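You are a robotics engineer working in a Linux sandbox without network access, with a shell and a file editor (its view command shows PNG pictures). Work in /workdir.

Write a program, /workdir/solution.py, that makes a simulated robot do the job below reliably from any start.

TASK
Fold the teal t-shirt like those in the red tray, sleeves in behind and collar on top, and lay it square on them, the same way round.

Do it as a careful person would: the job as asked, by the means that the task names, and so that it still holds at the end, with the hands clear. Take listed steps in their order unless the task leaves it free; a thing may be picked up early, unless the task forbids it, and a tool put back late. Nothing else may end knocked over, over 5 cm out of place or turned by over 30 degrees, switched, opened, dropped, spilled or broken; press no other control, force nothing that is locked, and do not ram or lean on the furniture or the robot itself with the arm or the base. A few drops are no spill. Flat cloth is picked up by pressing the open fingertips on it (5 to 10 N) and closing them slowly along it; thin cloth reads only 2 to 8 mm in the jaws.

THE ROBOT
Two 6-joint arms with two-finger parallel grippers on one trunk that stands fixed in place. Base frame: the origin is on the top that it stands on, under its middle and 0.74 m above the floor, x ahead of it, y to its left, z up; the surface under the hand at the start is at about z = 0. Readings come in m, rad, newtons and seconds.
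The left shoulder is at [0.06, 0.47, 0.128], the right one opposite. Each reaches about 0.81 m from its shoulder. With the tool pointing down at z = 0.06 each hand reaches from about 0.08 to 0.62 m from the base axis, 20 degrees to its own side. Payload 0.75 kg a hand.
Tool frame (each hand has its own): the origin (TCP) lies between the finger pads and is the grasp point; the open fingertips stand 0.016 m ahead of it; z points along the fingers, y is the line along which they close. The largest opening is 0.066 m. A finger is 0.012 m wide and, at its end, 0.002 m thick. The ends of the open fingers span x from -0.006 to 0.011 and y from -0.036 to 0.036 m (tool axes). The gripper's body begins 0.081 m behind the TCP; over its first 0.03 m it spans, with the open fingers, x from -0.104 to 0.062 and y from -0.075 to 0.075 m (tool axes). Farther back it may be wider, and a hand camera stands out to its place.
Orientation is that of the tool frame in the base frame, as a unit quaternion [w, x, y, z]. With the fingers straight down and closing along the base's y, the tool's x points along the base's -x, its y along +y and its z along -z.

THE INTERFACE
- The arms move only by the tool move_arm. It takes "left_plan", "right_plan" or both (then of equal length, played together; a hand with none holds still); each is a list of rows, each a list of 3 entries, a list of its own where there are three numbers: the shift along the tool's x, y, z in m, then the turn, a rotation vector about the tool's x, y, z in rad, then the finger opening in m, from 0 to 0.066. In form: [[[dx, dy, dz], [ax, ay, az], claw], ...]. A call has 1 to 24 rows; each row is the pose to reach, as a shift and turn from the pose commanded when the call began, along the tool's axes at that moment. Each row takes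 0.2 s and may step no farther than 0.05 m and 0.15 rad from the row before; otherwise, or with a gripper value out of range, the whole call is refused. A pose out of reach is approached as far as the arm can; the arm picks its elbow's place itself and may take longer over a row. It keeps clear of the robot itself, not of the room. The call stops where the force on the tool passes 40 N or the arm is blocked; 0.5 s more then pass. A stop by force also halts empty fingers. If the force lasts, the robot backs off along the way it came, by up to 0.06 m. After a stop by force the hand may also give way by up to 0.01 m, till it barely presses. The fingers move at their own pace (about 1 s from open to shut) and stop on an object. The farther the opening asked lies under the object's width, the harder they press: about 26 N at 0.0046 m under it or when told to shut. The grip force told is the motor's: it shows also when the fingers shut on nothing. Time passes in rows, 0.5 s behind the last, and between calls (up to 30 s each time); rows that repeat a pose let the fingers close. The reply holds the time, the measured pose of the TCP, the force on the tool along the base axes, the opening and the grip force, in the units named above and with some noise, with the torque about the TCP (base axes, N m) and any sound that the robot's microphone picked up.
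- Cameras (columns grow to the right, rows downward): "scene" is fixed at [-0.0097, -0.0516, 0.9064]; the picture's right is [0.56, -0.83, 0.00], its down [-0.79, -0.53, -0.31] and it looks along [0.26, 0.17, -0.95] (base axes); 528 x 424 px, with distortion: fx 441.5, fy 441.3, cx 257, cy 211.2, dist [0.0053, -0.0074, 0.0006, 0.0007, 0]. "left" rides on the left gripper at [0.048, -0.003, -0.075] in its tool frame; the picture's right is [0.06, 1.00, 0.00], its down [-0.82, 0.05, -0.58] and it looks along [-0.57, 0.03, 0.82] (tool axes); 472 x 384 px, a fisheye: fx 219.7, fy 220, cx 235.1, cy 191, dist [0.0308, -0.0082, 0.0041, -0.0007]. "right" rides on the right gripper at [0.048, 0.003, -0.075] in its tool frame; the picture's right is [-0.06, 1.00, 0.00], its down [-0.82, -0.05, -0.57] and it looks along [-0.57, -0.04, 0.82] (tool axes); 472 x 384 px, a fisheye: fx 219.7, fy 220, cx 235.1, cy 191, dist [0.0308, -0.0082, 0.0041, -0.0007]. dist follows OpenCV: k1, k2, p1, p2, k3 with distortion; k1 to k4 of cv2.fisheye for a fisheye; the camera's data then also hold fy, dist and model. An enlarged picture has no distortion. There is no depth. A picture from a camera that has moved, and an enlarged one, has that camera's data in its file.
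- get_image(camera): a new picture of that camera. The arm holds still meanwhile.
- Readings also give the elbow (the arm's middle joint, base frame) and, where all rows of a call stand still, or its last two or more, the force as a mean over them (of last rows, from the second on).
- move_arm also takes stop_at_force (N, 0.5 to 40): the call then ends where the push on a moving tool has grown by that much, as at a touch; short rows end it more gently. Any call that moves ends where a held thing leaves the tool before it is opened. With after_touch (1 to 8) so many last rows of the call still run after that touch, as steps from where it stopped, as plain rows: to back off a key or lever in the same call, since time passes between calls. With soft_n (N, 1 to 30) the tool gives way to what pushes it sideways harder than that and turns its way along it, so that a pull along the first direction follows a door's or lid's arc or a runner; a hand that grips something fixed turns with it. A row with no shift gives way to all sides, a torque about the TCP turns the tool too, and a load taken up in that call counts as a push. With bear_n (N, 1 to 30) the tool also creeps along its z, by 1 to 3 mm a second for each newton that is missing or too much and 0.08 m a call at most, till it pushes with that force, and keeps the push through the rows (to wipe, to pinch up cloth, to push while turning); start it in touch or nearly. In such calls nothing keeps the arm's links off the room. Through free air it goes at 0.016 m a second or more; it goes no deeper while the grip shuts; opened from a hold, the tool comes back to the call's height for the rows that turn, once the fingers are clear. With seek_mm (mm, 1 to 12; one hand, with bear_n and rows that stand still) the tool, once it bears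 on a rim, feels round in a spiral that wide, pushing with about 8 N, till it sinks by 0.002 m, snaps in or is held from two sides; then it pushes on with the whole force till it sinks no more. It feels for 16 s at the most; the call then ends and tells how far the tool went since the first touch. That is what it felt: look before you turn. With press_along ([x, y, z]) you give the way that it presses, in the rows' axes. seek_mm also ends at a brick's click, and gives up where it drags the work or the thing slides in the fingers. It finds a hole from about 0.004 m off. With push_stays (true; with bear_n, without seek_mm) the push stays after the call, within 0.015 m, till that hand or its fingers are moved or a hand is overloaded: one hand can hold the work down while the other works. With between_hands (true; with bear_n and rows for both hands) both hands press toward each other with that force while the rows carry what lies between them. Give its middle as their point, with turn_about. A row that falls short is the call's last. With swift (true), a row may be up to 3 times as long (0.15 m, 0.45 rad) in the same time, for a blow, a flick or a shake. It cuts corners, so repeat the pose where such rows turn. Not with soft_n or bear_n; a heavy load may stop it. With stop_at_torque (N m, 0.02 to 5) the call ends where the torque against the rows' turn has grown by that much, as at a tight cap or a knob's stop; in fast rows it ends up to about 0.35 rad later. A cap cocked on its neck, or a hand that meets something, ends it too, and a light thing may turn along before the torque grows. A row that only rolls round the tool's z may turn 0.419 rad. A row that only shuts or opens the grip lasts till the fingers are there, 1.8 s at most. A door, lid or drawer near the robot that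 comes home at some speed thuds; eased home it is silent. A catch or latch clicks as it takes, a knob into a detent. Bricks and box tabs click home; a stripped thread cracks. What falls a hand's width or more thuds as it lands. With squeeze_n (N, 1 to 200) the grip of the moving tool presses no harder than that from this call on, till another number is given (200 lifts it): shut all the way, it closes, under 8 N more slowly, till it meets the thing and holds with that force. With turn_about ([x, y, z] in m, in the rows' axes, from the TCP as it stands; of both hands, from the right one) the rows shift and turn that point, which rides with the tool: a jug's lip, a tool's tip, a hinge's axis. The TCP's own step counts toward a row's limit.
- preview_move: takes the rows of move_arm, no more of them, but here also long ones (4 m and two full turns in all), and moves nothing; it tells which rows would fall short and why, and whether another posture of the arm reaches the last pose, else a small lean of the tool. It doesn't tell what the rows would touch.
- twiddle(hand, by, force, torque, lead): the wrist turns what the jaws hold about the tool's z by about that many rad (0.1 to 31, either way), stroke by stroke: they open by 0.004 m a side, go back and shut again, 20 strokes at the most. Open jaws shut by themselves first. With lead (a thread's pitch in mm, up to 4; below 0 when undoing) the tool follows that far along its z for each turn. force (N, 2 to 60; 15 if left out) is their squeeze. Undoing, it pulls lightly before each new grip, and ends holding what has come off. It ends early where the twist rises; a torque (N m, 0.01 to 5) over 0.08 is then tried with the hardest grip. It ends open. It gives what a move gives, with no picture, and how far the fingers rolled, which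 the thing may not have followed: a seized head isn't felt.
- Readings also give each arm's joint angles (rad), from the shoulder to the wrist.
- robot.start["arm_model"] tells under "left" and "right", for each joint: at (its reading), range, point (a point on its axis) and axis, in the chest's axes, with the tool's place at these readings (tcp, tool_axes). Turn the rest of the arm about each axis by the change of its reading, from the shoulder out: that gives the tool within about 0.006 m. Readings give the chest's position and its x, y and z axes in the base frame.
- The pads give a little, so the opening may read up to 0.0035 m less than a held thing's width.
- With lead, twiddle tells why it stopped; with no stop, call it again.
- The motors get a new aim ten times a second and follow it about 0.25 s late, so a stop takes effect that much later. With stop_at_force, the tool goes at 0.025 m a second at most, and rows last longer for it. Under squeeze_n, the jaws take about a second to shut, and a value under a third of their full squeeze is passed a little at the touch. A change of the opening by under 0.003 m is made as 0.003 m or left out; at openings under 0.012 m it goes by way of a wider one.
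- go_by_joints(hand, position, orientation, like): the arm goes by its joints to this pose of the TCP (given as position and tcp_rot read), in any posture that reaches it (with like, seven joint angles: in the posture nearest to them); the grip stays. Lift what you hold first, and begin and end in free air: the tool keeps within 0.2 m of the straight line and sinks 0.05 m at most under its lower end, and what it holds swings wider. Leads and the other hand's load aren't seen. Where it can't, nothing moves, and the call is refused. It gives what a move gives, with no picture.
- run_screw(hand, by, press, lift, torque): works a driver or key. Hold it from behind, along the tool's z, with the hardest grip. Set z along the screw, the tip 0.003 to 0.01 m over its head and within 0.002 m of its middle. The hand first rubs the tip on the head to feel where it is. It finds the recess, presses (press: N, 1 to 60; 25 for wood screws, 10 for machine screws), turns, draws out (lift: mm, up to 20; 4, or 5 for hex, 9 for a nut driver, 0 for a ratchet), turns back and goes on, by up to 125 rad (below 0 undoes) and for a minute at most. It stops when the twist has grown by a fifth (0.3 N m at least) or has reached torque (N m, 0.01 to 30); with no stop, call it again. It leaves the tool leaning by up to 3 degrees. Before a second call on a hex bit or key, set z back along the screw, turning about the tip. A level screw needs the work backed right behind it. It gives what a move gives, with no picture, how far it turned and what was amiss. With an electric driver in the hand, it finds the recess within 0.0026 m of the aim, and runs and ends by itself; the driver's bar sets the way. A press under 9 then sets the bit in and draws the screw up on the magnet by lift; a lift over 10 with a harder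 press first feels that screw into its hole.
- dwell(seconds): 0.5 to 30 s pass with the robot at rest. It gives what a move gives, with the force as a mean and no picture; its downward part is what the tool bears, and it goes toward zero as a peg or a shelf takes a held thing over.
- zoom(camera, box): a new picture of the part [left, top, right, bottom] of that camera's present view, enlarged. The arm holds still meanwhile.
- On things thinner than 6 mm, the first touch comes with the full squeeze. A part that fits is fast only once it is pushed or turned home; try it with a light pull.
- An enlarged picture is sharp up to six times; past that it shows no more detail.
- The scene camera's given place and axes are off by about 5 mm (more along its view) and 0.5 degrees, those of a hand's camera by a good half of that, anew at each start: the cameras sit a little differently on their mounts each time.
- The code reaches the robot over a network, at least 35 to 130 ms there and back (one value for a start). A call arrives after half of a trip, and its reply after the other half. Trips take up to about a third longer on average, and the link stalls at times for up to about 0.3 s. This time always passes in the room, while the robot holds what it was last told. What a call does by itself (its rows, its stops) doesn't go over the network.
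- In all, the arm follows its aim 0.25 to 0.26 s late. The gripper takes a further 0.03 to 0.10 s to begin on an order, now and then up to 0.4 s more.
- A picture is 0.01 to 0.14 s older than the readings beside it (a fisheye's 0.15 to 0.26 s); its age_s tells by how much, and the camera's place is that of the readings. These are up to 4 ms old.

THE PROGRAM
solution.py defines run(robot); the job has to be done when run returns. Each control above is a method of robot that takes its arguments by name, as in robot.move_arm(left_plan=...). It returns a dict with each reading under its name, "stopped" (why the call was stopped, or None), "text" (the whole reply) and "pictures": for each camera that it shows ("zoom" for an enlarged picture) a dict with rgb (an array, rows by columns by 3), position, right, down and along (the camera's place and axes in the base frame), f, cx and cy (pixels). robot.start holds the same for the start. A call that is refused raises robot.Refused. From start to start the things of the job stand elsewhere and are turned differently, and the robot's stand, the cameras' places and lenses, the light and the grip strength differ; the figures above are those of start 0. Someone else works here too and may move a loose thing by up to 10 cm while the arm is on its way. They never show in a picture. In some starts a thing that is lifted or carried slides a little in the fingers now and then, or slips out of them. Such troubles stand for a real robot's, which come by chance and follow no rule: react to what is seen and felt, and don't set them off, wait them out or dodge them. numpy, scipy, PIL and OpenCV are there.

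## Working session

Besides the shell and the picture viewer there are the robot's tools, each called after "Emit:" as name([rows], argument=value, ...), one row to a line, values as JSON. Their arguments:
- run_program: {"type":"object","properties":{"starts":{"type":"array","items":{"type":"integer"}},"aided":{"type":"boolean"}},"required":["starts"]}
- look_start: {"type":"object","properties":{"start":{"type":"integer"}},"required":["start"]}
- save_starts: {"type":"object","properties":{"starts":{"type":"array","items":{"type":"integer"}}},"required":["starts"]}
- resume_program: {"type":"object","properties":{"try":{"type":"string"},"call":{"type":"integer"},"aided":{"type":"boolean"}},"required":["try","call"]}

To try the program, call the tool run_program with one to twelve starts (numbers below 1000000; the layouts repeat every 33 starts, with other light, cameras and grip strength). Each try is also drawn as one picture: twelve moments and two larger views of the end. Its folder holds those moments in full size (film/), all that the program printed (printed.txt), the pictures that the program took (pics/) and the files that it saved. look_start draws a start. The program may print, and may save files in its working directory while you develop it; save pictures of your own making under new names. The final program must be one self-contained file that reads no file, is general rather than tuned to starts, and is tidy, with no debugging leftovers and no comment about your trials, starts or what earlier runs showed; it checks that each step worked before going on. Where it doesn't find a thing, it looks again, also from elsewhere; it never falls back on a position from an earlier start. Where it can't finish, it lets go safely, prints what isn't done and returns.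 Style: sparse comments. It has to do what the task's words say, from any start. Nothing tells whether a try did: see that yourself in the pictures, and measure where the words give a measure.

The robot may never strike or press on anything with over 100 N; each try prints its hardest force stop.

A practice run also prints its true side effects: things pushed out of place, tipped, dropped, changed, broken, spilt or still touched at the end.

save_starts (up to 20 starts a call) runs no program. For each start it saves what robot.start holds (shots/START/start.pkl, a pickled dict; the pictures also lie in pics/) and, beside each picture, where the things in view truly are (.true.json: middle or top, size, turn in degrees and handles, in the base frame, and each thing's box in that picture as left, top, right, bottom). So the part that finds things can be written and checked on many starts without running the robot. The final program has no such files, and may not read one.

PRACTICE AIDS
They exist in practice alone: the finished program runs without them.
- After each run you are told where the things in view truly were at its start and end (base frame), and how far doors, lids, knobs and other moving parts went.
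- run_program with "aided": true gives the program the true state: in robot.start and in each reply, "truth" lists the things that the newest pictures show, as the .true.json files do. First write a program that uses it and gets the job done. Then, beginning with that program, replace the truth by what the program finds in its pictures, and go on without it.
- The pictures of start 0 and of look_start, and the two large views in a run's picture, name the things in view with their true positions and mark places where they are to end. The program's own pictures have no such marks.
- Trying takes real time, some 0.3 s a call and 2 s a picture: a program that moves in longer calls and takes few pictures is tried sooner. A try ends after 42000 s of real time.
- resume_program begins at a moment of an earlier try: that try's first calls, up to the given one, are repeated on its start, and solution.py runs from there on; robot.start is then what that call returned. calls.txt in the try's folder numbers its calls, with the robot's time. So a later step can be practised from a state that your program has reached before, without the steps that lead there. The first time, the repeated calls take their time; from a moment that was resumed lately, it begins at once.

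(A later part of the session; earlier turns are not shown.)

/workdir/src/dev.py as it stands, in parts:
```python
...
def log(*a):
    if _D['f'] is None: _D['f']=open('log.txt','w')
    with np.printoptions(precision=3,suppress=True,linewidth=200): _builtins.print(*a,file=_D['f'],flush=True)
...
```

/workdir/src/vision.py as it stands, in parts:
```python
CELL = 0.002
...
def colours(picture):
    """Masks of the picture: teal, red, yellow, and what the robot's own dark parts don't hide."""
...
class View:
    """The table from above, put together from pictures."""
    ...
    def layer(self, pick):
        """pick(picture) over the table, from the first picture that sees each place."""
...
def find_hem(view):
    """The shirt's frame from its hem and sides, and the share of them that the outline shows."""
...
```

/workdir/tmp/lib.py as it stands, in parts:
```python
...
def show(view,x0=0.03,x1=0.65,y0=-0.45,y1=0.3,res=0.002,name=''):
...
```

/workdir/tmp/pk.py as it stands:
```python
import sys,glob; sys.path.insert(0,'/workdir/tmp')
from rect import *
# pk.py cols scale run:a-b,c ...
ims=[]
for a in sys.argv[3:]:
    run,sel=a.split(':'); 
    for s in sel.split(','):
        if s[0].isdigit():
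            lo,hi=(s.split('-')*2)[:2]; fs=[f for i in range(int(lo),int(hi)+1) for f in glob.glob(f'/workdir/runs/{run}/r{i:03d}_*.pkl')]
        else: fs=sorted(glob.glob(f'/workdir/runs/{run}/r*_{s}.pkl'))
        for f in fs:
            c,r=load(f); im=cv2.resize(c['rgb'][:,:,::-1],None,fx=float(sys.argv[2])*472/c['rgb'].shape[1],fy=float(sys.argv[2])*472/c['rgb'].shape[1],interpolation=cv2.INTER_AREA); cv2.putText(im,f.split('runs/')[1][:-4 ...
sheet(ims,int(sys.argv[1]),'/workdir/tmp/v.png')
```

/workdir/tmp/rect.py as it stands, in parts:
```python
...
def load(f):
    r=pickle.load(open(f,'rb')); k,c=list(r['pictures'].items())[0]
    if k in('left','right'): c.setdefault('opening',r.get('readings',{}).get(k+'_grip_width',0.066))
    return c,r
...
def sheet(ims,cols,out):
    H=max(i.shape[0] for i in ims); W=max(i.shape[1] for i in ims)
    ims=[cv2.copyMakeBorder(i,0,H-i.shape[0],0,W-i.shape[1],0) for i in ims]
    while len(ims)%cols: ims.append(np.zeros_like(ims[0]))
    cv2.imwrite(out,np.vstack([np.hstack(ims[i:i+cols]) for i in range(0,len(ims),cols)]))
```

View /workdir/tmp/v.png

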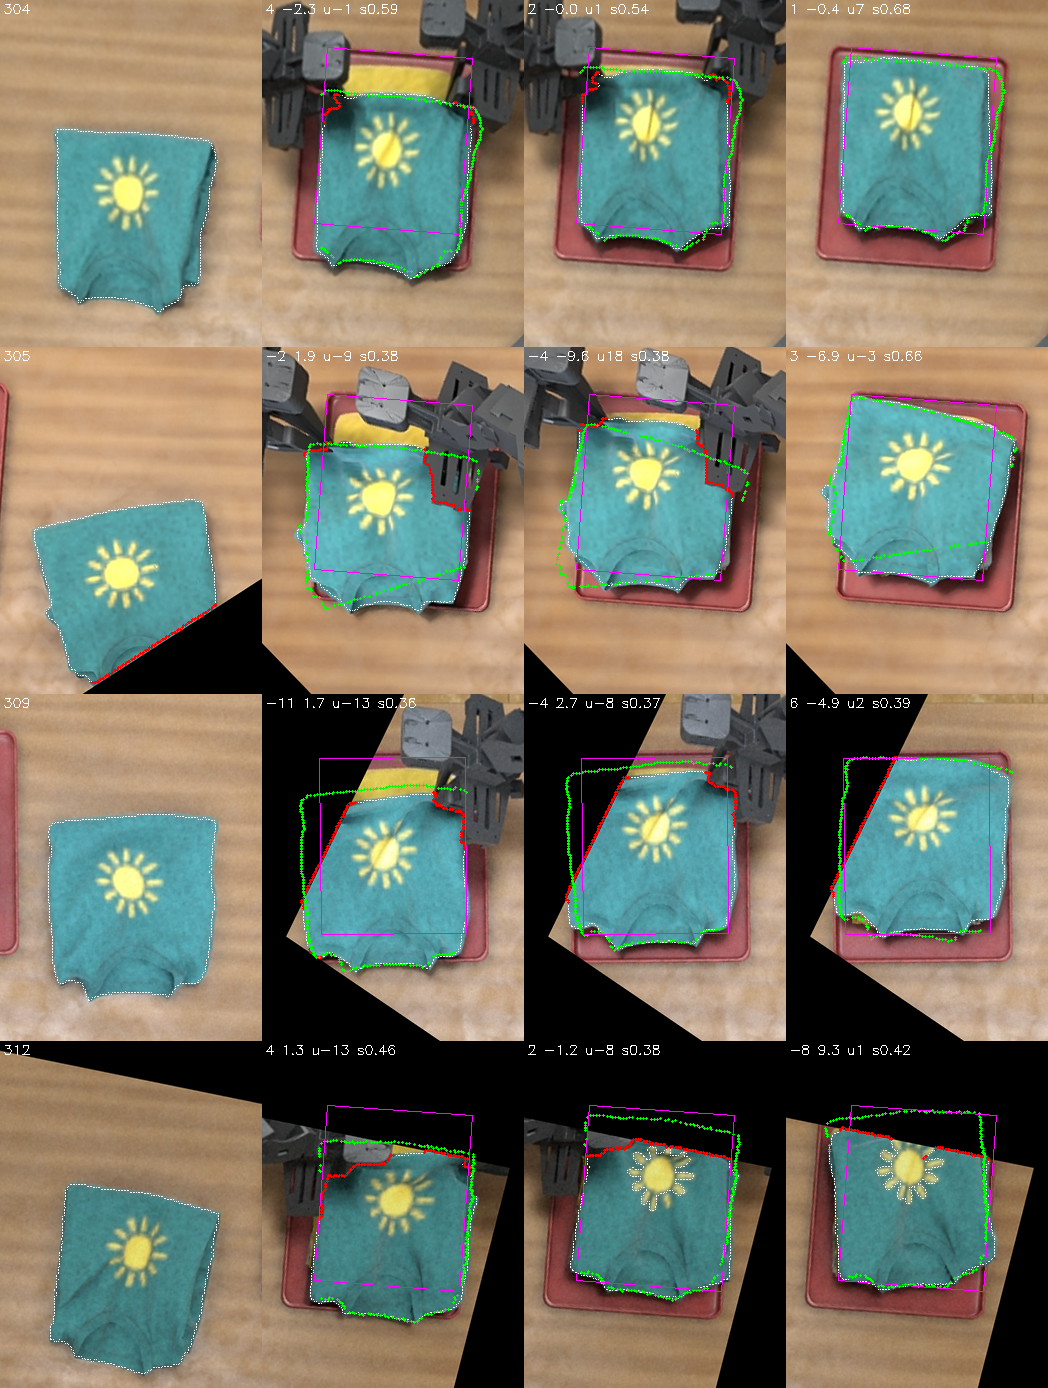

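```bash
cd /workdir; for s in 312 309 304 305; do echo == $s; grep -A34 '^LOOK bundle' runs/020_start$s/log.txt | tail -18 | grep -v -E 'pic' | cut -c1-330; done
```

```text
== 312
  mv314 t=526.6 w=7408 n=1  | l [0.444, -0.172, 0.08] e[-6, -3, 0] r1 F[-6, 6, 4] g4.5/15 | r [0.44, -0.315, 0.086] e[-4, 2, 0] r1 F[-5, -1, 0] g5.1/14
  mv315 t=528.3 w=7483 n=1  | l [0.453, -0.168, 0.081] e[4, 1, 2] r0 F[-1, 2, 3] g30.1/0 | r [0.44, -0.315, 0.086] e[-3, 2, 0] r1 F[1, 0, 0] g30.1/0
  mv316 t=529.4 w=7520 n=2  | l [0.437, -0.137, 0.082] e[-3, -2, -17] r2 F[6, -8, -2] g30.4/0 | r [0.44, -0.331, 0.113] e[-2, 2, -10] r1 F[1, 1, -2] g30.1/0
  mv317 t=533.9 w=7555 n=19  | l [0.25, 0.476, 0.2] e[1, -4, 0] r1 F[3, 1, 2] g30.4/0 | r [0.251, -0.519, 0.197] e[1, 1, -3] r1 F[2, -1, 1] g30.1/0
  mv319 t=536.2 w=7562 n=7  | r [0.418, -0.278, 0.299] e[-3, -3, -1] r1 F[-6, -3, -4] g66.0/0
  mv321 t=538.0 w=7569 n=3  | r [0.413, -0.178, 0.301] e[-1, -1, 1] r0 F[-5, -5, -4] g66.0/0
LOOK pile 0.042 3 INSPECT [-0.006  0.005] 10.4 [0.198 0.212] off 0.031 out 0.006 {'top_z': 0.091, 'lies_open': 0.29}
  mv323 t=540.8 w=7580 n=9  | r [0.249, -0.519, 0.197] e[-1, 1, -3] r1 F[2, 0, 2] g66.0/0
  mv326 t=544.4 w=7595 n=12  | r [0.219, -0.145, 0.11] e[0, 2, 5] r1 F[1, -1, 1] g31.5/0
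  rim [-0.08   0.142] [ 0.36 -0.26] -1.15 45 -0.004936120675089667
  mv328 t=546.2 w=7628 n=3  | r [0.222, -0.143, 0.023] e[0, 4, 6] r1 F[-1, 1, 4] g31.3/0
== 309
  mv141 t=204.2 w=2835 n=2  | l [0.452, 0.234, 0.087] e[-4, 0, 1] r1 F[-4, 1, -1] g5.3/14 | r [0.444, 0.098, 0.082] e[-3, 0, -3] r1 F[-5, -6, 0] g3.5/16
  mv142 t=205.3 w=2876 n=1  | l [0.453, 0.234, 0.088] e[-3, 0, 1] r1 F[-3, 3, 0] g30.4/0 | r [0.446, 0.098, 0.082] e[-1, 0, -3] r1 F[-6, -6, 0] g29.7/0
  mv143 t=206.3 w=2911 n=2  | l [0.454, 0.25, 0.112] e[-3, 0, -11] r2 F[1, 0, -4] g30.4/0 | r [0.442, 0.073, 0.098] e[1, -1, -18] r2 F[7, 8, 0] g29.7/0
  mv144 t=210.3 w=2946 n=17  | l [0.252, 0.48, 0.199] e[2, 0, -1] r1 F[4, 0, 1] g30.4/0 | r [0.253, -0.517, 0.198] e[3, 3, -2] r1 F[2, 0, 1] g29.7/0
  mv146 t=212.1 w=2954 n=6  | l [0.378, 0.296, 0.299] e[-3, 5, -1] r1 F[-3, 3, -3] g66.1/0
LOOK pile 0.0461 2 INSPECT [ 0.005 -0.003] -5.5 [0.213 0.216] off 0.027 out 0.015 {'top_z': 0.081, 'lies_open': 0.31}
  mv148 t=214.2 w=2962 n=6  | l [0.25, 0.477, 0.2] e[0, -3, -1] r1 F[3, 0, 3] g66.1/0
  mv151 t=217.3 w=2975 n=12  | l [0.216, 0.104, 0.111] e[0, -1, 5] r1 F[1, 0, 1] g31.8/0
  rim [0.08  0.142] [0.406 0.239] 0.07 48 0.0015065210253323025
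  mv153 t=218.6 w=2991 n=3  | l [0.217, 0.103, 0.023] e[1, -2, 6] r1 F[0, -1, 2] g31.8/0
  mv154 t=219.3 w=3014 n=1  | l [0.216, 0.104, 0.023] e[-1, 2, -1] r0 F[-2, 3, 0] g31.8/0
  mv155 t=220.7 w=3049 n=1  | l [0.217, 0.104, 0.024] e[0, 1, 0] r1 F[-2, 3, 0] g3.8/30
== 304
  mv591 t=898.8 w=11145 n=1  | l [0.452, -0.134, 0.081] e[-6, 0, -2] r1 F[-2, 2, 1] g6.8/14 | r [0.45, -0.278, 0.08] e[-6, -1, -6] r1 F[-5, -1, -1] g3.5/17
  mv592 t=900.4 w=11263 n=1  | l [0.454, -0.133, 0.08] e[-3, 0, -2] r1 F[2, -2, 2] g29.9/0 | r [0.45, -0.278, 0.08] e[-6, -1, -6] r1 F[-1, 0, 0] g30.4/0
  mv593 t=901.3 w=11345 n=2  | l [0.447, -0.104, 0.087] e[-3, 0, -20] r2 F[6, -8, -1] g29.9/0 | r [0.451, -0.293, 0.106] e[-4, 0, -17] r2 F[0, 1, -4] g30.6/0
  mv594 t=905.5 w=11401 n=18  | l [0.251, 0.48, 0.199] e[1, 0, -1] r1 F[2, 0, 1] g29.9/0 | r [0.252, -0.518, 0.198] e[2, 2, -3] r1 F[3, -1, 1] g30.6/0
LOOK pile 0.0411 1 INSPECT [-0.     0.005] 3.5 [0.19  0.215] off 0.016 out 0.014 {'top_z': 0.086, 'lies_open': 0.28}
  mv598 t=908.7 w=11425 n=12  | r [0.224, -0.109, 0.105] e[2, 0, -1] r1 F[1, 1, 2] g30.6/0
  rim [-0.08   0.142] [ 0.36 -0.26] -1.15 39 -0.01494067175348246
  mv600 t=910.1 w=11466 n=3  | r [0.232, -0.11, 0.021] e[1, 0, 4] r0 F[-1, -1, 15] g29.9/0
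  mv601 t=910.9 w=11509 n=1  | r [0.231, -0.11, 0.021] e[-1, 1, -1] r0 F[-2, -2, 7] g33.0/0
  mv602 t=912.2 w=11586 n=1  | r [0.232, -0.11, 0.02] e[0, 0, -1] r0 F[-1, -2, 6] g3.7/33
  mv603 t=914.4 w=11715 n=8  | r [0.386, -0.104, 0.02] e[-7, 2, -2] r3 F[-5, -5, 6] g3.7/33
  mv604 t=915.3 w=11772 n=1  | r [0.386, -0.103, 0.02] e[-7, 3, -2] r1 F[-5, -2, 6] g17.6/0
  mv605 t=916.2 w=11808 n=2  | r [0.387, -0.11, 0.04] e[-5, -4, -22] r3 F[0, 0, -3] g17.8/0
== 305
  mv348 t=570.7 w=8559 n=2  | l [0.465, 0.257, 0.082] e[-1, 4, -4] r1 F[-5, 2, 0] g6.0/15 | r [0.434, 0.134, 0.078] e[-15, 7, -5] r2 F[-6, -6, 4] g5.6/16
  mv349 t=571.9 w=8599 n=1  | l [0.466, 0.256, 0.083] e[0, 3, -3] r1 F[-5, 1, 0] g30.0/0 | r [0.446, 0.128, 0.077] e[-3, 1, -7] r1 F[3, 5, 5] g29.5/0
  mv350 t=572.8 w=8631 n=2  | l [0.467, 0.271, 0.107] e[-1, 1, -16] r3 F[1, 0, -4] g30.0/0 | r [0.438, 0.099, 0.084] e[-2, -1, -27] r3 F[8, 8, 0] g29.5/0
   TEXT  0, 0.955, 0.379, 0.686, -0.787] right_elbow: [0.218, -0.2641, 0.2899] left joints allow a turn about the tool's z of: [1.396, -4.538] right joints allow a turn about the tool's z of: [3.84, -2.269] chest position: [-0.0001, 0.0, 0.1281] chest axes: [[1.0, 0.0, 0.0], [0.0, 1.0, 0.0], [0.0, 0.0, 1.0]]
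  mv351 t=577.0 w=8670 n=18  | l [0.253, 0.48, 0.2] e[3, 0, 0] r1 F[3, -1, 1] g30.0/0 | r [0.251, -0.52, 0.197] e[1, 0, -3] r0 F[3, -1, 1] g29.5/0
LOOK pile 0.0453 1 INSPECT [-0.001  0.007] -8.6 [0.216 0.212] off 0.03 out 0.013 {'top_z': 0.081, 'lies_open': 0.32}
FAULT pile
SETBACK injected pile 577.0 None
GAVE UP Traceback (most recent call last):
  File "solution.py", line 1133, in run
    step()
    ~~~~^^
  File "solution.py", line 1125, in fold_and_stack
    raise Setback("the shirt is not folded and stacked")
```

```bash
cd /workdir; rm -f tmp/v.png; ls runs/020_start312 | tail -32 | tr '\n' ' '; python3 tmp/pk.py 3 1.2 020_start312:113-120
```

```text
r103_left.pkl r104_right.pkl r105_scene.pkl r106_scene.pkl r107_scene.pkl r108_right.pkl r109_right.pkl r110_Vpile.pkl r111_end.pkl r112_Zend.pkl r113_right.pkl r114_scene.pkl r115_right.pkl r116_right.pkl r117_scene.pkl r118_right.pkl r119_right.pkl r120_scene.pkl r121_right.pkl r122_right.pkl r123_left.pkl r124_right.pkl r125_right.pkl r126_right.pkl r127_right.pkl r128_right.pkl r129_right.pkl r130_left.pkl r131_right.pkl r132_end.pkl r133_Zend.pkl solution.py 
```

```bash
cd /workdir; for d in runs/018_* runs/019_* runs/020_*; do echo "== $d"; grep -E 'edges|pull|LOOK folded|bundle \[' $d/log.txt | tail -9 | cut -c1-150; done 2>/dev/null | head -150
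```

```text
== runs/018_start233
  edges -1 [0.082 0.081 0.081 0.124 0.185 0.154 0.104]
  pull 1 [0.21  0.279] [0.028 0.325] [0.03  0.326] True
  pull -1 [0.205 0.255] [-0.018  0.3  ] [-0.019  0.3  ] True
  edges 1 [0.076 0.08  0.086 0.088 0.1   0.108 0.113]
  edges -1 [0.083 0.084 0.084 0.089 0.105 0.116 0.108]
  edges 1 [0.082 0.084 0.087 0.088 0.094 0.097 0.099]
  edges -1 [0.081 0.083 0.084 0.1   0.117 0.126 0.136]
LOOK folded 0.0425 1 {'top_z': 0.042, 'own_corners': [[0.166, -0.105, 0.013], [0.19, -0.031, 0.017], [0.187, -0.096, 0.014], [0.27, -0.119, 0.019]], '
bundle [ 0.236 -0.098] -2.397107969977304 0.19504349943148397 0.21663335527487754
== runs/018_start237
  edges -1 [0.089 0.091 0.095 0.109 0.174 0.168 0.123]
  pull 1 [0.175 0.3  ] [0.017 0.3  ] [0.02  0.298] True
  pull -1 [0.182 0.286] [-0.022  0.295] [-0.024  0.292] True
  edges 1 [0.079 0.088 0.094 0.098 0.089 0.086 0.081]
  edges -1 [0.086 0.087 0.093 0.089 0.09  0.089 0.087]
  edges 1 [0.083 0.089 0.098 0.099 0.086 0.078 0.073]
  edges -1 [0.082 0.088 0.094 0.098 0.109 0.113 0.116]
LOOK folded 0.04 1 {'top_z': 0.045, 'own_corners': [[0.194, -0.113, 0.014], [0.205, -0.078, 0.012], [0.266, -0.038, 0.025], [0.307, -0.162, 0.016]], '
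bundle [ 0.264 -0.097] 0.49488626026720156 0.1852705363838231 0.21808441568638381
== runs/018_start240
  edges -1 [0.082 0.082 0.088 0.108 0.198 0.163 0.117]
  pull 1 [0.209 0.268] [-0.013  0.31 ] [-0.012  0.31 ] True
  pull -1 [0.202 0.257] [0.006 0.31 ] [0.003 0.31 ] True
  edges 1 [0.081 0.083 0.087 0.092 0.09  0.087 0.092]
  edges -1 [0.084 0.085 0.088 0.088 0.095 0.101 0.11 ]
  edges 1 [0.084 0.085 0.092 0.097 0.095 0.095 0.094]
  edges -1 [0.082 0.086 0.091 0.098 0.104 0.106 0.109]
LOOK folded 0.0448 1 {'top_z': 0.046, 'own_corners': [[0.209, -0.113, 0.008], [0.205, -0.074, 0.009], [0.201, -0.113, 0.015], [0.298, -0.166, 0.018]],
bundle [ 0.245 -0.089] 8.121901429027531 0.19715169267505833 0.23062686738116683
== runs/018_start245
  edges -1 [0.09  0.088 0.093 0.118 0.187 0.173 0.125]
  pull 1 [0.171 0.292] [0.037 0.325] [0.037 0.325] True
  pull -1 [0.192 0.274] [-0.026  0.317] [-0.03   0.316] True
  edges 1 [0.083 0.085 0.086 0.088 0.088 0.085 0.085]
  edges -1 [0.086 0.09  0.095 0.097 0.106 0.116 0.12 ]
  edges 1 [0.084 0.087 0.09  0.095 0.091 0.087 0.082]
  edges -1 [0.085 0.086 0.091 0.097 0.111 0.125 0.138]
LOOK folded 0.0442 1 {'top_z': 0.04, 'own_corners': [[0.2, -0.112, 0.009], [0.2, -0.085, 0.008], [0.222, -0.077, 0.009], [0.225, -0.194, 0.011]], 'lie
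bundle [ 0.262 -0.106] -1.973699348054186 0.1898256437742175 0.22853170626639513
== runs/018_start248
  edges -1 [0.096 0.097 0.095 0.125 0.182 0.166 0.12 ]
  pull 1 [0.218 0.273] [-0.021  0.309] [-0.018  0.31 ] True
  pull -1 [0.189 0.255] [-0.013  0.288] [-0.017  0.286] True
  edges 1 [0.084 0.088 0.092 0.094 0.092 0.09  0.084]
  edges -1 [0.091 0.091 0.091 0.091 0.097 0.105 0.113]
  edges 1 [0.084 0.089 0.094 0.091 0.085 0.078 0.072]
  edges -1 [0.087 0.09  0.095 0.102 0.117 0.127 0.139]
LOOK folded 0.0441 1 {'top_z': 0.038, 'own_corners': [[0.192, -0.113, 0.009], [0.2, -0.078, 0.008], [0.215, -0.106, 0.012], [0.199, -0.156, 0.014]], '
bundle [ 0.236 -0.088] 4.883803297195952 0.18410764303635332 0.23551428769702204
== runs/018_start260
  edges -1 [0.092 0.093 0.104 0.131 0.191 0.168 0.114]
  pull 1 [0.19  0.281] [0.027 0.303] [0.03  0.304] True
  pull -1 [0.189 0.261] [-0.026  0.294] [-0.029  0.292] True
  edges 1 [0.085 0.09  0.096 0.099 0.098 0.104 0.109]
  edges -1 [0.087 0.089 0.089 0.086 0.099 0.109 0.113]
  edges 1 [0.085 0.091 0.097 0.099 0.089 0.079 0.045]
  edges -1 [0.086 0.09  0.096 0.108 0.136 0.162 0.161]
LOOK folded 0.0465 1 {'top_z': 0.042, 'own_corners': [[0.215, -0.1, 0.008], [0.22, -0.062, 0.011], [0.225, -0.018, 0.019], [0.255, -0.148, 0.011]], 'l
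bundle [ 0.261 -0.072] 2.0726216165341738 0.2078006088199161 0.2208307931689992
== runs/019_start264
== runs/019_start265
  edges -1 [0.092 0.091 0.098 0.12  0.217 0.169 0.127]
  pull 1 [0.19  0.289] [0.01  0.299] [0.009 0.296] True
  pull -1 [0.207 0.269] [0.007 0.279] [0.004 0.277] True
  edges 1 [0.09  0.094 0.094 0.091 0.088 0.088 0.086]
  edges -1 [0.089 0.091 0.099 0.098 0.096 0.096 0.095]
  edges 1 [0.093 0.098 0.103 0.102 0.081 0.066 0.057]
  edges -1 [0.09  0.097 0.1   0.103 0.112 0.138 0.15 ]
LOOK folded 0.0433 1 {'top_z': 0.051, 'own_corners': [[0.205, -0.1, 0.009], [0.207, -0.004, 0.015], [0.301, 0.013, 0.016], [0.328, -0.128, 0.012]], 'l
bundle [ 0.257 -0.068] 0.786070645037452 0.1958607931387281 0.22249729583040015
== runs/019_start267
  edges -1 [0.103 0.103 0.11  0.128 0.196 0.172 0.126]
  pull 1 [0.189 0.291] [0.011 0.301] [0.012 0.301] True
  pull -1 [0.19  0.258] [-0.01   0.268] [-0.011  0.267] True
  edges 1 [0.092 0.094 0.1   0.105 0.102 0.105 0.104]
  edges -1 [0.093 0.097 0.097 0.092 0.091 0.095 0.097]
  edges 1 [0.092 0.094 0.099 0.103 0.114 0.122 0.131]
  edges -1 [0.092 0.096 0.1   0.102 0.093 0.091 0.088]
LOOK folded 0.0446 1 {'top_z': 0.037, 'own_corners': [[0.211, -0.134, 0.013], [0.215, -0.072, 0.008], [0.278, -0.065, 0.017], [0.29, -0.166, 0.014]], 
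bundle [ 0.271 -0.095] -3.258820528529528 0.19985479304813594 0.22002741551016836
== runs/019_start269
  edges -1 [0.101 0.098 0.098 0.124 0.196 0.174 0.129]
  pull 1 [0.183 0.293] [0.021 0.298] [0.023 0.296] True
  pull -1 [0.183 0.268] [-0.021  0.273] [-0.024  0.271] True
  edges 1 [0.09  0.09  0.098 0.096 0.088 0.086 0.084]
  edges -1 [0.093 0.093 0.098 0.097 0.089 0.083 0.083]
  edges 1 [0.093 0.093 0.099 0.099 0.105 0.112 0.   ]
  edges -1 [ 0.092  0.094  0.098  0.098  0.052  0.004 -0.   ]
LOOK folded 0.0402 1 {'top_z': 0.048, 'own_corners': [[0.193, -0.131, 0.009], [0.203, -0.077, 0.01], [0.31, -0.056, 0.018], [0.264, -0.142, 0.014]], '
bundle [ 0.265 -0.103] -4.361984235978549 0.18862772754715246 0.21338926029484667
== runs/019_start271
== runs/019_start272
== runs/019_start279
== runs/019_start283
  edges -1 [0.095 0.092 0.087 0.126 0.18  0.162 0.125]
  pull 1 [0.208 0.271] [-0.008  0.286] [-0.006  0.287] True
  pull -1 [0.187 0.255] [-0.013  0.27 ] [-0.015  0.268] True
  edges 1 [0.081 0.085 0.093 0.099 0.097 0.096 0.094]
  edges -1 [0.094 0.09  0.084 0.088 0.085 0.089 0.092]
  edges 1 [0.085 0.088 0.091 0.093 0.087 0.079 0.066]
  edges -1 [0.087 0.087 0.092 0.1   0.111 0.118 0.125]
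LOOK folded 0.0412 1 {'top_z': 0.046, 'own_corners': [[0.203, -0.105, 0.009], [0.206, -0.079, 0.008], [0.273, -0.086, 0.017], [0.251, -0.165, 0.016]],
bundle [ 0.265 -0.088] 0.9992940251966872 0.18867061886598266 0.21483315118020174
== runs/019_start292
  edges -1 [0.083 0.082 0.087 0.123 0.192 0.167 0.114]
  pull 1 [0.204 0.28 ] [0.   0.29] [-0.     0.291] True
  pull -1 [0.193 0.263] [-0.011  0.273] [-0.015  0.271] True
  edges 1 [0.078 0.082 0.09  0.091 0.095 0.097 0.094]
  edges -1 [0.085 0.085 0.085 0.099 0.1   0.1   0.099]
  edges 1 [0.08  0.083 0.089 0.092 0.086 0.079 0.065]
  edges -1 [0.082 0.084 0.09  0.101 0.124 0.141 0.123]
LOOK folded 0.0429 1 {'top_z': 0.044, 'own_corners': [[0.194, -0.068, 0.016], [0.202, -0.047, 0.009], [0.284, -0.037, 0.012], [0.222, -0.11, 0.009]], 
bundle [ 0.254 -0.071] -4.58252834060852 0.19015283822230264 0.22202614711792776
== runs/020_start297
== runs/020_start299
  edges -1 [0.158 0.158 0.159 0.158 0.196 0.205 0.161]
  pull 1 [0.157 0.06 ] [0.043 0.06 ] [0.045 0.065] True
  pull -1 [0.158 0.06 ] [-0.042  0.06 ] [-0.046  0.061] True
  edges 1 [0.091 0.091 0.096 0.109 0.179 0.171 0.16 ]
  edges -1 [0.094 0.094 0.095 0.123 0.199 0.172 0.124]
  pull 1 [0.179 0.3  ] [0.021 0.31 ] [0.023 0.31 ] True
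  pull -1 [0.186 0.265] [-0.014  0.275] [-0.018  0.273] True
  edges 1 [0.092 0.092 0.098 0.094 0.087 0.087 0.084]
  edges -1 [0.093 0.094 0.098 0.102 0.094 0.098 0.101]
== runs/020_start304
  pull 1 [0.156 0.06 ] [0.044 0.06 ] [0.05  0.062] True
  pull -1 [0.157 0.06 ] [-0.043  0.06 ] [-0.044  0.061] True
  edges 1 [0.083 0.089 0.099 0.114 0.177 0.174 0.152]
  edges -1 [0.088 0.088 0.092 0.112 0.184 0.169 0.127]
  pull 1 [0.179 0.295] [0.021 0.305] [0.024 0.303] True
  pull -1 [0.184 0.289] [-0.016  0.299] [-0.017  0.299] True
  edges 1 [0.083 0.089 0.098 0.103 0.101 0.098 0.094]
  edges -1 [0.089 0.089 0.093 0.096 0.087 0.087 0.083]
LOOK folded 0.0418 1 bundle [0.268 0.088] -3.9 [0.192 0.216] 0.012 -0.022 0.0051 {'top_z': 0.043, 'lies_open': 0.29}
== runs/020_start305
  pull 1 [0.159 0.06 ] [0.041 0.06 ] [0.046 0.059] True
  pull -1 [0.16 0.06] [-0.04  0.06] [-0.047  0.06 ] True
  edges 1 [0.08  0.096 0.098 0.106 0.173 0.177 0.127]
  edges -1 [0.091 0.089 0.092 0.117 0.187 0.17  0.122]
  pull 1 [0.173 0.282] [0.027 0.292] [0.033 0.292] True
  pull -1 [0.192 0.27 ] [-0.008  0.28 ] [-0.013  0.274] True
  edges 1 [0.08  0.099 0.1   0.106 0.103 0.102 0.095]
  edges -1 [0.094 0.09  0.09  0.1   0.089 0.094 0.097]
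LOOK folded 0.0456 2 bundle [ 0.231 -0.09 ] 11.8 [0.214 0.215] 0.011 -0.017 0.0052 {'top_z': 0.04, 'lies_open': 0.31}
== runs/020_start309
  pull 1 [0.15 0.06] [0.05 0.06] [0.053 0.063] True
  pull -1 [0.152 0.06 ] [-0.048  0.06 ] [-0.052  0.062] True
  edges 1 [0.091 0.096 0.102 0.111 0.174 0.154 0.14 ]
  edges -1 [0.086 0.098 0.095 0.112 0.216 0.182 0.142]
```

```bash
cd /workdir; cat tmp/lib.py; cat tmp/rect.py; cat > tmp/t_sun.py <<'E'
exec(open('/workdir/tmp/lib.py').read()); log=lambda *a:None
ims=[]
for d in sorted(glob.glob('/workdir/runs/020_*'))+sorted(glob.glob('/workdir/runs/019_*')):
    L=[l for l in open(d+'/log.txt') if l.startswith('LOOK s ')] 
    fs=sorted(glob.glob(d+'/r*_Vs.pkl'))
    for l,f in zip(L,fs):
        if "'spread']" in l or (d.split('/')[-1][:3]=='019' and f==fs[min(1,len(fs)-1)]):
            c,r=load(f); v=View(c,.004); fr,share=find_hem(v)
            if share<.75: continue
            y=v.layer(lambda p:colours(p)['yellow'])
            m=[y[v.depth>t].sum()*CELL**2*1e4 for t in (-.02,0,.01,.03)]
            ims.append(show(v,x0=.1,x1=.55,y0=-.35,y1=.35,res=.0022,name=f'{d[-3:]} {share:.2f} '+' '.join(f'{x:.1f}' for x in m))[0])
sheet(ims,5,'/workdir/tmp/v.png')
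E
rm -f tmp/v.png; python3 tmp/t_sun.py
```

```text
import sys,glob,pickle,json,time
sys.path.insert(0,'/workdir/tmp')
import rect
from rect import sheet,load
for _f in ('motion','vision'): exec(open(f'/workdir/src/{_f}.py').read())
def show(view,x0=0.03,x1=0.65,y0=-0.45,y1=0.3,res=0.002,name=''):
    im,to=rect.top(view.pictures[0],x0,x1,y0,y1,res,view.height)
    for p in view.pictures[1:]:
        im2,_=rect.top(p,x0,x1,y0,y1,res,view.height); m=im.sum(2)==0; im[m]=im2[m]
    for p in view.outline: cv2.circle(im,to(p),0,(255,255,255),-1)
    for p in view.cut: cv2.circle(im,to(p),1,(0,0,255),-1)
    cv2.putText(im,name,(3,13),0,0.45,(255,255,255),1)
    return im,to
import sys; sys.path.insert(0,'/workdir/src')
from base0 import *
from builtins import print
import glob
def pix(c,P):
    d=np.asarray(P,float)-c['position']; x,y,z=d@c['right'],d@c['down'],d@c['along']
    k=c.get('dist')
    if c.get('model')=='fisheye':
        r=np.hypot(x,y)+1e-12; t=np.arctan2(r,z); s=t*(1+k[0]*t**2+k[1]*t**4+k[2]*t**6+k[3]*t**8)/r; u,v=x*s,y*s
    else:
        u,v=x/z,y/z
        if k is not None:
            r2=u*u+v*v; s=1+k[0]*r2+k[1]*r2*r2; u,v=u*s+2*k[2]*u*v+k[3]*(r2+2*u*u),v*s+k[2]*(r2+2*v*v)+2*k[3]*u*v
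    return np.stack([c['cx']+c['f']*u,c['cy']+c.get('fy',c['f'])*v],-1)
def top(c,x0=0.05,x1=0.62,y0=-0.42,y1=0.24,res=0.001,z=0.003):
    X,Y=np.meshgrid(np.arange(x1,x0,-res),np.arange(y1,y0,-res),indexing='ij')
    U=pix(c,np.stack([X,Y,0*X+z],-1)).astype(np.float32)
    return cv2.remap(c['rgb'],U[...,0],U[...,1],cv2.INTER_CUBIC)[:,:,::-1].copy(), lambda p:(int(round((y1-p[1])/res)),int(round((x1-p[0])/res)))
def load(f):
    r=pickle.load(open(f,'rb')); k,c=list(r['pictures'].items())[0]
    if k in('left','right'): c.setdefault('opening',r.get('readings',{}).get(k+'_grip_width',0.066))
    return c,r
def draw(f,grid=True,**k):
    c,r=load(f); im,to=top(c,**k)
    if grid:
        for x in np.arange(0.,0.7,0.05):
            for y in np.arange(-0.6,0.6,0.05): cv2.circle(im,to((x,y)),1,(255,255,255) if round(x*20)%2 or round(y*20)%2 else (0,0,0),-1)
    for T in r.get('truth') or []:
        if 'teal' in T['name']:
            for p in T['own_corners']+[T['neck']]: cv2.circle(im,to(p),2,(0,0,255),-1)
    cv2.putText(im,f.split('runs/')[-1],(3,13),0,0.45,(255,255,255),1)
    return im
def sheet(ims,cols,out):
    H=max(i.shape[0] for i in ims); W=max(i.shape[1] for i in ims)
    ims=[cv2.copyMakeBorder(i,0,H-i.shape[0],0,W-i.shape[1],0) for i in ims]
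    while len(ims)%cols: ims.append(np.zeros_like(ims[0]))
    cv2.imwrite(out,np.vstack([np.hstack(ims[i:i+cols]) for i in range(0,len(ims),cols)]))
```

View /workdir/tmp/v.png

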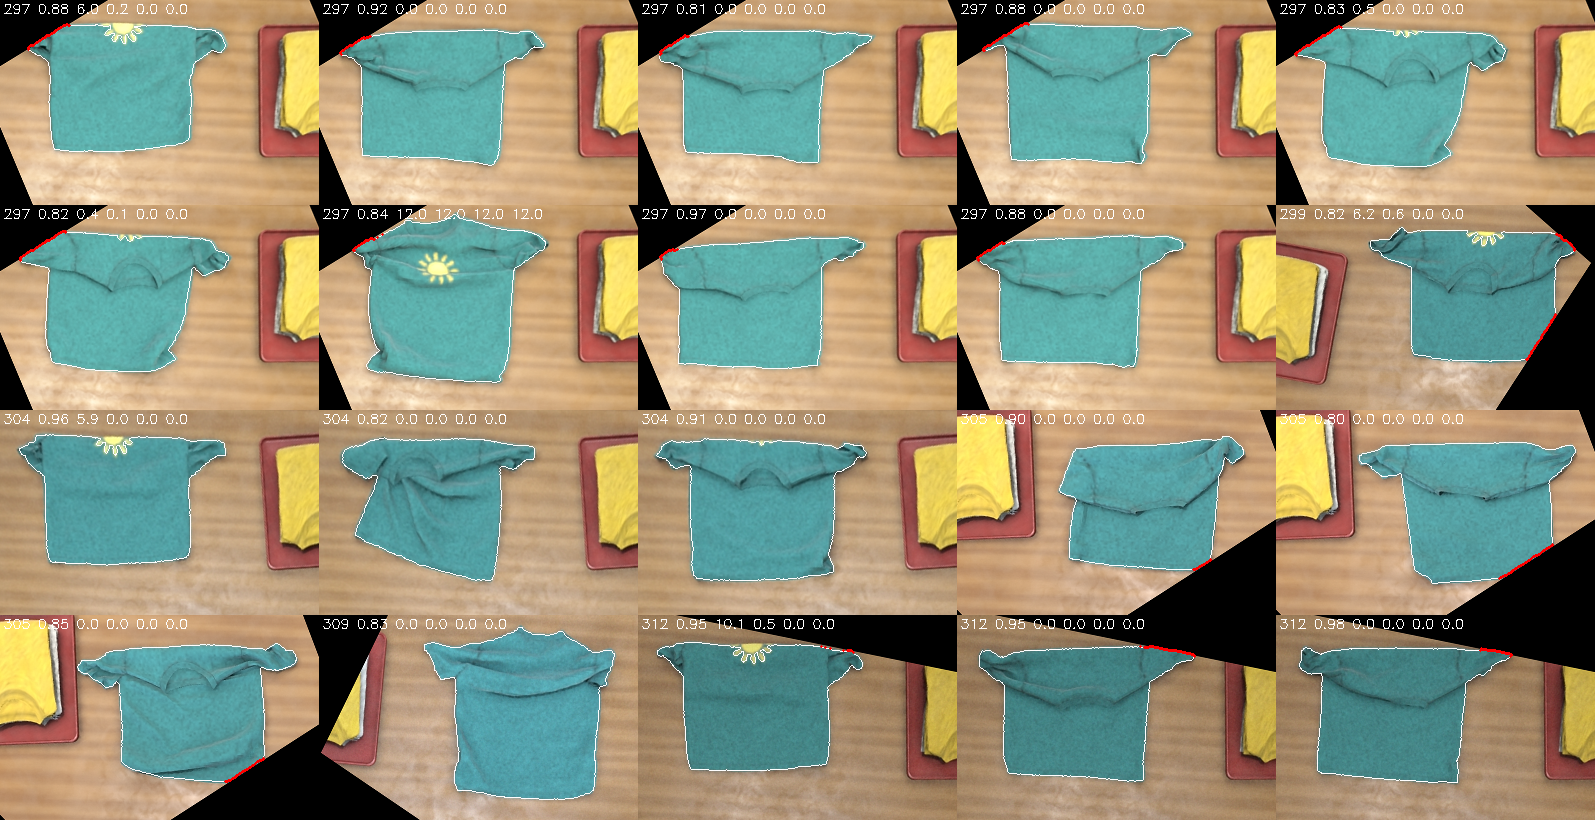

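```bash
cd /workdir; head -24 runs/020_start305/log.txt | cut -c1-520; cat tmp/fake.py | head -70; ls shots | wc -l
```

```text
layout 8 {'fault': 'pile', 'limit': 300}
  mv1 t=2.4 w=6 n=9  | l [0.25, 0.479, 0.201] e[0, -1, 1] r1 F[3, 1, 0] g65.9/0 | r [0.251, -0.518, 0.198] e[1, 2, -2] r1 F[2, -1, 2] g65.9/0
  pic1 call2 scene
  mv3 t=4.4 w=12 n=6  | l [0.384, 0.316, 0.351] e[-2, 4, 1] r1 F[-3, 1, -4] g65.9/0
  pic2 call4 left
  tray [0.413 0.296] 2.1 [ 0.235  0.029 -1.241 -1.076 -0.852 -1.493 -0.269 -0.221 -0.281  1.076  0.853 -2.155] [445, 497] 0.91
  TRAY err [ -0.062 -11.286] 0.1 [0.413, 0.307, 0.007] 92.0
  mv5 t=6.6 w=20 n=6  | l [0.252, 0.48, 0.2] e[3, 0, 0] r1 F[3, 0, 2] g65.9/0
  pic3 call6 scene
LOOK s 0.0288 1 hem 0.0 ['heaped'] {'top_z': 0.111, 'lies_open': 0.2}
  pic4 call7 Vs
  mv7 t=9.7 w=30 n=14  | l [0.334, 0.09, 0.148] e[-3, 15, 94] r3 F[-4, 5, -1] g40.0/0 | r [0.487, -0.043, 0.147] e[-7, -8, 93] r5 F[-5, -7, -2] g40.0/0
   TEXT  2: the arm would meet the other arm; short by 0.011 m and 0.017 rad) left joints allow a turn about the tool's z of: [2.793, -3.142] right joints allow a turn about the tool's z of: [1.571, -1.396] chest position: [-0.0001, 0.0, 0.1281] chest axes: [[1.0, 0.0, 0.0], [0.0, 1.0, 0.0], [0.0, 0.0, 1.0]]
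MISSED an arm was stopped on its way to the cloth
  mv8 t=10.8 w=33 n=2  | r [0.491, -0.042, 0.206] e[4, 2, -15] r1 F[7, 9, 2] g40.0/0
  mv9 t=13.2 w=39 n=1  | r [0.25, -0.52, 0.198] e[1, 0, -2] r0 F[4, 1, 1] g40.0/0
   RESET time_s: 13.2
left_position: [0.334, 0.0896, 0.1483]
left_tcp_rot: [0.062, 0.517, 0.853, -0.038]
left_force: [-2.1, 2.1, -0.3]
left_wrist_torque: [-0.01, -0.07, -0.02]
left_grip_width: 0.04
left_grip_force: 0.0
left_joint angles: [0.937, 0.297, 0.0, 1.447, 0.023, 1.257, -0.159]
# kinematic stand-in: checks code paths and row limits only
import sys,pickle,json,numpy as np,os,cv2,time
from scipy.spatial.transform import Rotation as Rot
class Refused(Exception): pass
PAT=np.array([[0,0],[0.158,0],[0.159,0.255],[0.204,0.252],[0.245,0.336],[0.128,0.397],[0.06,0.424],[0.05,0.436],[0.025,0.427],[0,0.425]]); PAT=np.r_[PAT,PAT[::-1]*[-1,1]]
_g=np.stack(np.meshgrid(np.arange(-.25,.25,.0015),np.arange(0,.44,.0015)),-1).reshape(-1,2)
MAT=_g[[cv2.pointPolygonTest(PAT.astype(np.float32),tuple(map(float,p)),False)>=0 for p in _g]]
def rays(c):
    h,w=c['rgb'].shape[:2]; u,v=np.meshgrid(np.arange(w),np.arange(h)); x=(u-c['cx'])/c['f']; y=(v-c['cy'])/c['f']
    if c.get('model')=='fisheye':
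        r=np.hypot(x,y)+1e-9; t=r/(1+0.025*r*r); return np.stack([np.sin(t)*x/r,np.sin(t)*y/r,np.cos(t)],-1)
    return np.stack([x,y,1+0*x],-1)
class Fake:
    Refused=Refused
    def __init__(s,n):
        s.start=pickle.load(open(f'/workdir/shots/{n}/start.pkl','rb')); T=s.start['truth']=json.load(open(f'/workdir/shots/{n}/pics/000_scene.true.json'))['things']; s.r=dict(s.start)
        if len(T)<4: T+=[dict(T[1],name='red tray')]
        s.pile=[t for t in T if 'yellow' in t['name']][0]; a,b=np.array(T[0]['own_corners'])[2:,:2]; d=(b-a)/np.linalg.norm(b-a); n_=np.array([-d[1],d[0]])
        m=_g-[0,.22]; m=m[abs(m[:,0])/.125+abs(m[:,1])/.11<1]; s.P=(a+b)/2+m[:,:1]*d+m[:,1:]*n_; s.z=0.004; s.held={}; s.top=0; s.cam={}; s.sun=None; s.flipped=a[1]<b[1]
        for h in('left','right'):
            c=s.start['pictures'][h]; R=s.R(h); s.cam[h]=(R.inv().apply(c['position']-s.r[h+'_position']),R.inv().apply([c['right'],c['down'],c['along']]))
        s.short=[]
    def R(s,h): q=s.r[h+'_tcp_rot']; return Rot.from_quat(list(q[1:])+[q[0]])
    def tip(s,h): return np.array(s.r[h+'_position'])+s.R(h).apply([0,0,.016])
    def move_arm(s,left_plan=None,right_plan=None,**kw):
        r=dict(s.r); k=3 if kw.get('swift') else 1; let={}
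        for h,pl in (('left',left_plan),('right',right_plan)):
            if pl is None: continue
            assert 1<=len(pl)<=24
            R=s.R(h); p0=np.zeros(3); R0=Rot.identity(); P0=np.array(r[h+'_position'])
            for d,a,g in pl:
                assert np.linalg.norm(np.array(d)-p0)<=0.05*k,(d,p0); assert (R0.inv()*Rot.from_rotvec(a)).magnitude()<=0.15*k; assert 0<=g<=0.066
                p0=np.array(d); R0=Rot.from_rotvec(a); p=P0+R.apply(p0)
                w=p-0.2*(R*R0).apply([0,0,1])-[0.06,0.47*(1 if h=='left' else -1),0.128]
                if not 0.14<np.linalg.norm(w)<0.595: s.short.append((h,np.round(p,2).tolist()))
                X=(R*R0).apply([0,1,0]); off=(np.arctan2(X[1],X[0])-np.pi/2-np.arctan2(w[1],w[0])+np.pi)%(2*np.pi)-np.pi; s.roll=max(getattr(s,'roll',(0,)),(round(abs(off),2),h,np.round(p,2).tolist(),round(r['time_s'])))
                F=(R*R0).apply([0,0,1]); fl=np.hypot(w[0],w[1]); fa=np.linalg.norm(w); ri=np.arctan2(w[2],fl)+np.arccos(min(1,(.306**2+fa**2-.09)/(2*.306*fa))); el=.306*np.r_[w[:2]/fl*np.cos(ri),np.sin(ri)]; be=np.arccos(min(1,(w-el)@F/np.linalg.norm(w-el)))
                if be<getattr(s,'bend',(9,))[0]: s.bend=(round(be,2),h,np.round(p,2).tolist(),round(r['time_s']))
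                if h in s.held: s.top=max(s.top,p[2])
            r[h+'_position']=list(p); q=(R*R0).as_quat(); r[h+'_tcp_rot']=[q[3],*q[:3]]; r[h+'_grip_width']=max(g,0.004); r[h+'_grip_force']=15*(g==0); n=len(pl)
            s.r=r
            if g==0 and h not in s.held: s.held[h]=(s.tip(h)[:2],s.R(h)); s.top=0
            if g>0.01 and h in s.held: let[h]=s.held.pop(h)
        if let: s.lay(let)
        r['time_s']+=n*0.2+0.6+(2 if 'squeeze_n' in kw else 0); s.r=r; return r
    def lay(s,let):
        a=np.mean([p for p,_ in let.values()],0); b=np.mean([s.tip(h)[:2] for h in let],0); h0=list(let)[0]
        t=np.radians(s.pile['yaw']); A=np.array([[np.cos(t),np.sin(t)],[-np.sin(t),np.cos(t)]]); c=np.array(s.pile['centre'][:2])
        if len(let)==1 and abs((abs((a-c)@A.T)-[.1225,.145]).max())<.012:
            w=(s.R(h0)*let[h0][1].inv()).as_rotvec()[2]; M=np.array([[np.cos(w),np.sin(w)],[-np.sin(w),np.cos(w)]])
            if s.z>.05: s.P=b+(s.P-a)@M
            for t in s.start['truth'][1:]: t['centre']=[*map(float,b+(np.array(t['centre'][:2])-a)@M),0]; t['yaw']+=np.degrees(w)
        elif len(let)==1:
            d=(b-a)/np.linalg.norm(b-a); t=(s.P-(a+b)/2)@d; w=(s.P-a)@[d[1],-d[0]]; s.P=s.P-2*(np.minimum(t,0)*((abs(w)<.13)|(a[0]>.3)))[:,None]*d
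        elif len(let)==2 and s.tip(h0)[2]>0.055:
            m=_g[(abs(_g[:,0])<.095)&(_g[:,1]<.23)]-[0.004,.11]; s.P=c+m@A; s.z=0.06
        elif len(let)==2 and s.top>0.28:
            v=s.tip('left')[:2]-s.tip('right')[:2]; v/=np.linalg.norm(v); u=np.array([v[1],-v[0]]); m=MAT.copy(); sun=None
            if s.top<0.45:
                m[:,1]=-abs(m[:,1]-.3)-.01; u=u*np.sign(b[0]-.3); sun=np.array([0,-.025])
            elif abs(u[1])>.8: u=-u*np.sign(u[1]*c[1]); s.flipped=False; m=m[m[:,1]<.25]
            else: u=u*np.sign(.33-b[0]); m[:,1]-=0.008; sun=np.array([0,.29]) if s.flipped else None
            s.P=b+m[:,:1]*v+m[:,1:]*u; s.sun=None if sun is None else b+sun[1]*u
        elif np.linalg.norm(b-a)>0.02:
            d=(b-a)/np.linalg.norm(b-a)
            if d[0]<-.8: s.P=s.P-.12*d; a=a-.12*d
            t=(s.P-(a+b)/2)@d; s.P=s.P-2*np.minimum(t,0)[:,None]*d
    def render(s,c):
        D=rays(c)@np.array([c['right'],c['down'],c['along']]); im=np.zeros(D.shape,np.uint8); im[:]=(190,150,110)
        hit=lambda z:(c['position']+D*((z-c['position'][2])/np.minimum(D[...,2],-1e-3))[...,None])[...,:2]
33
```

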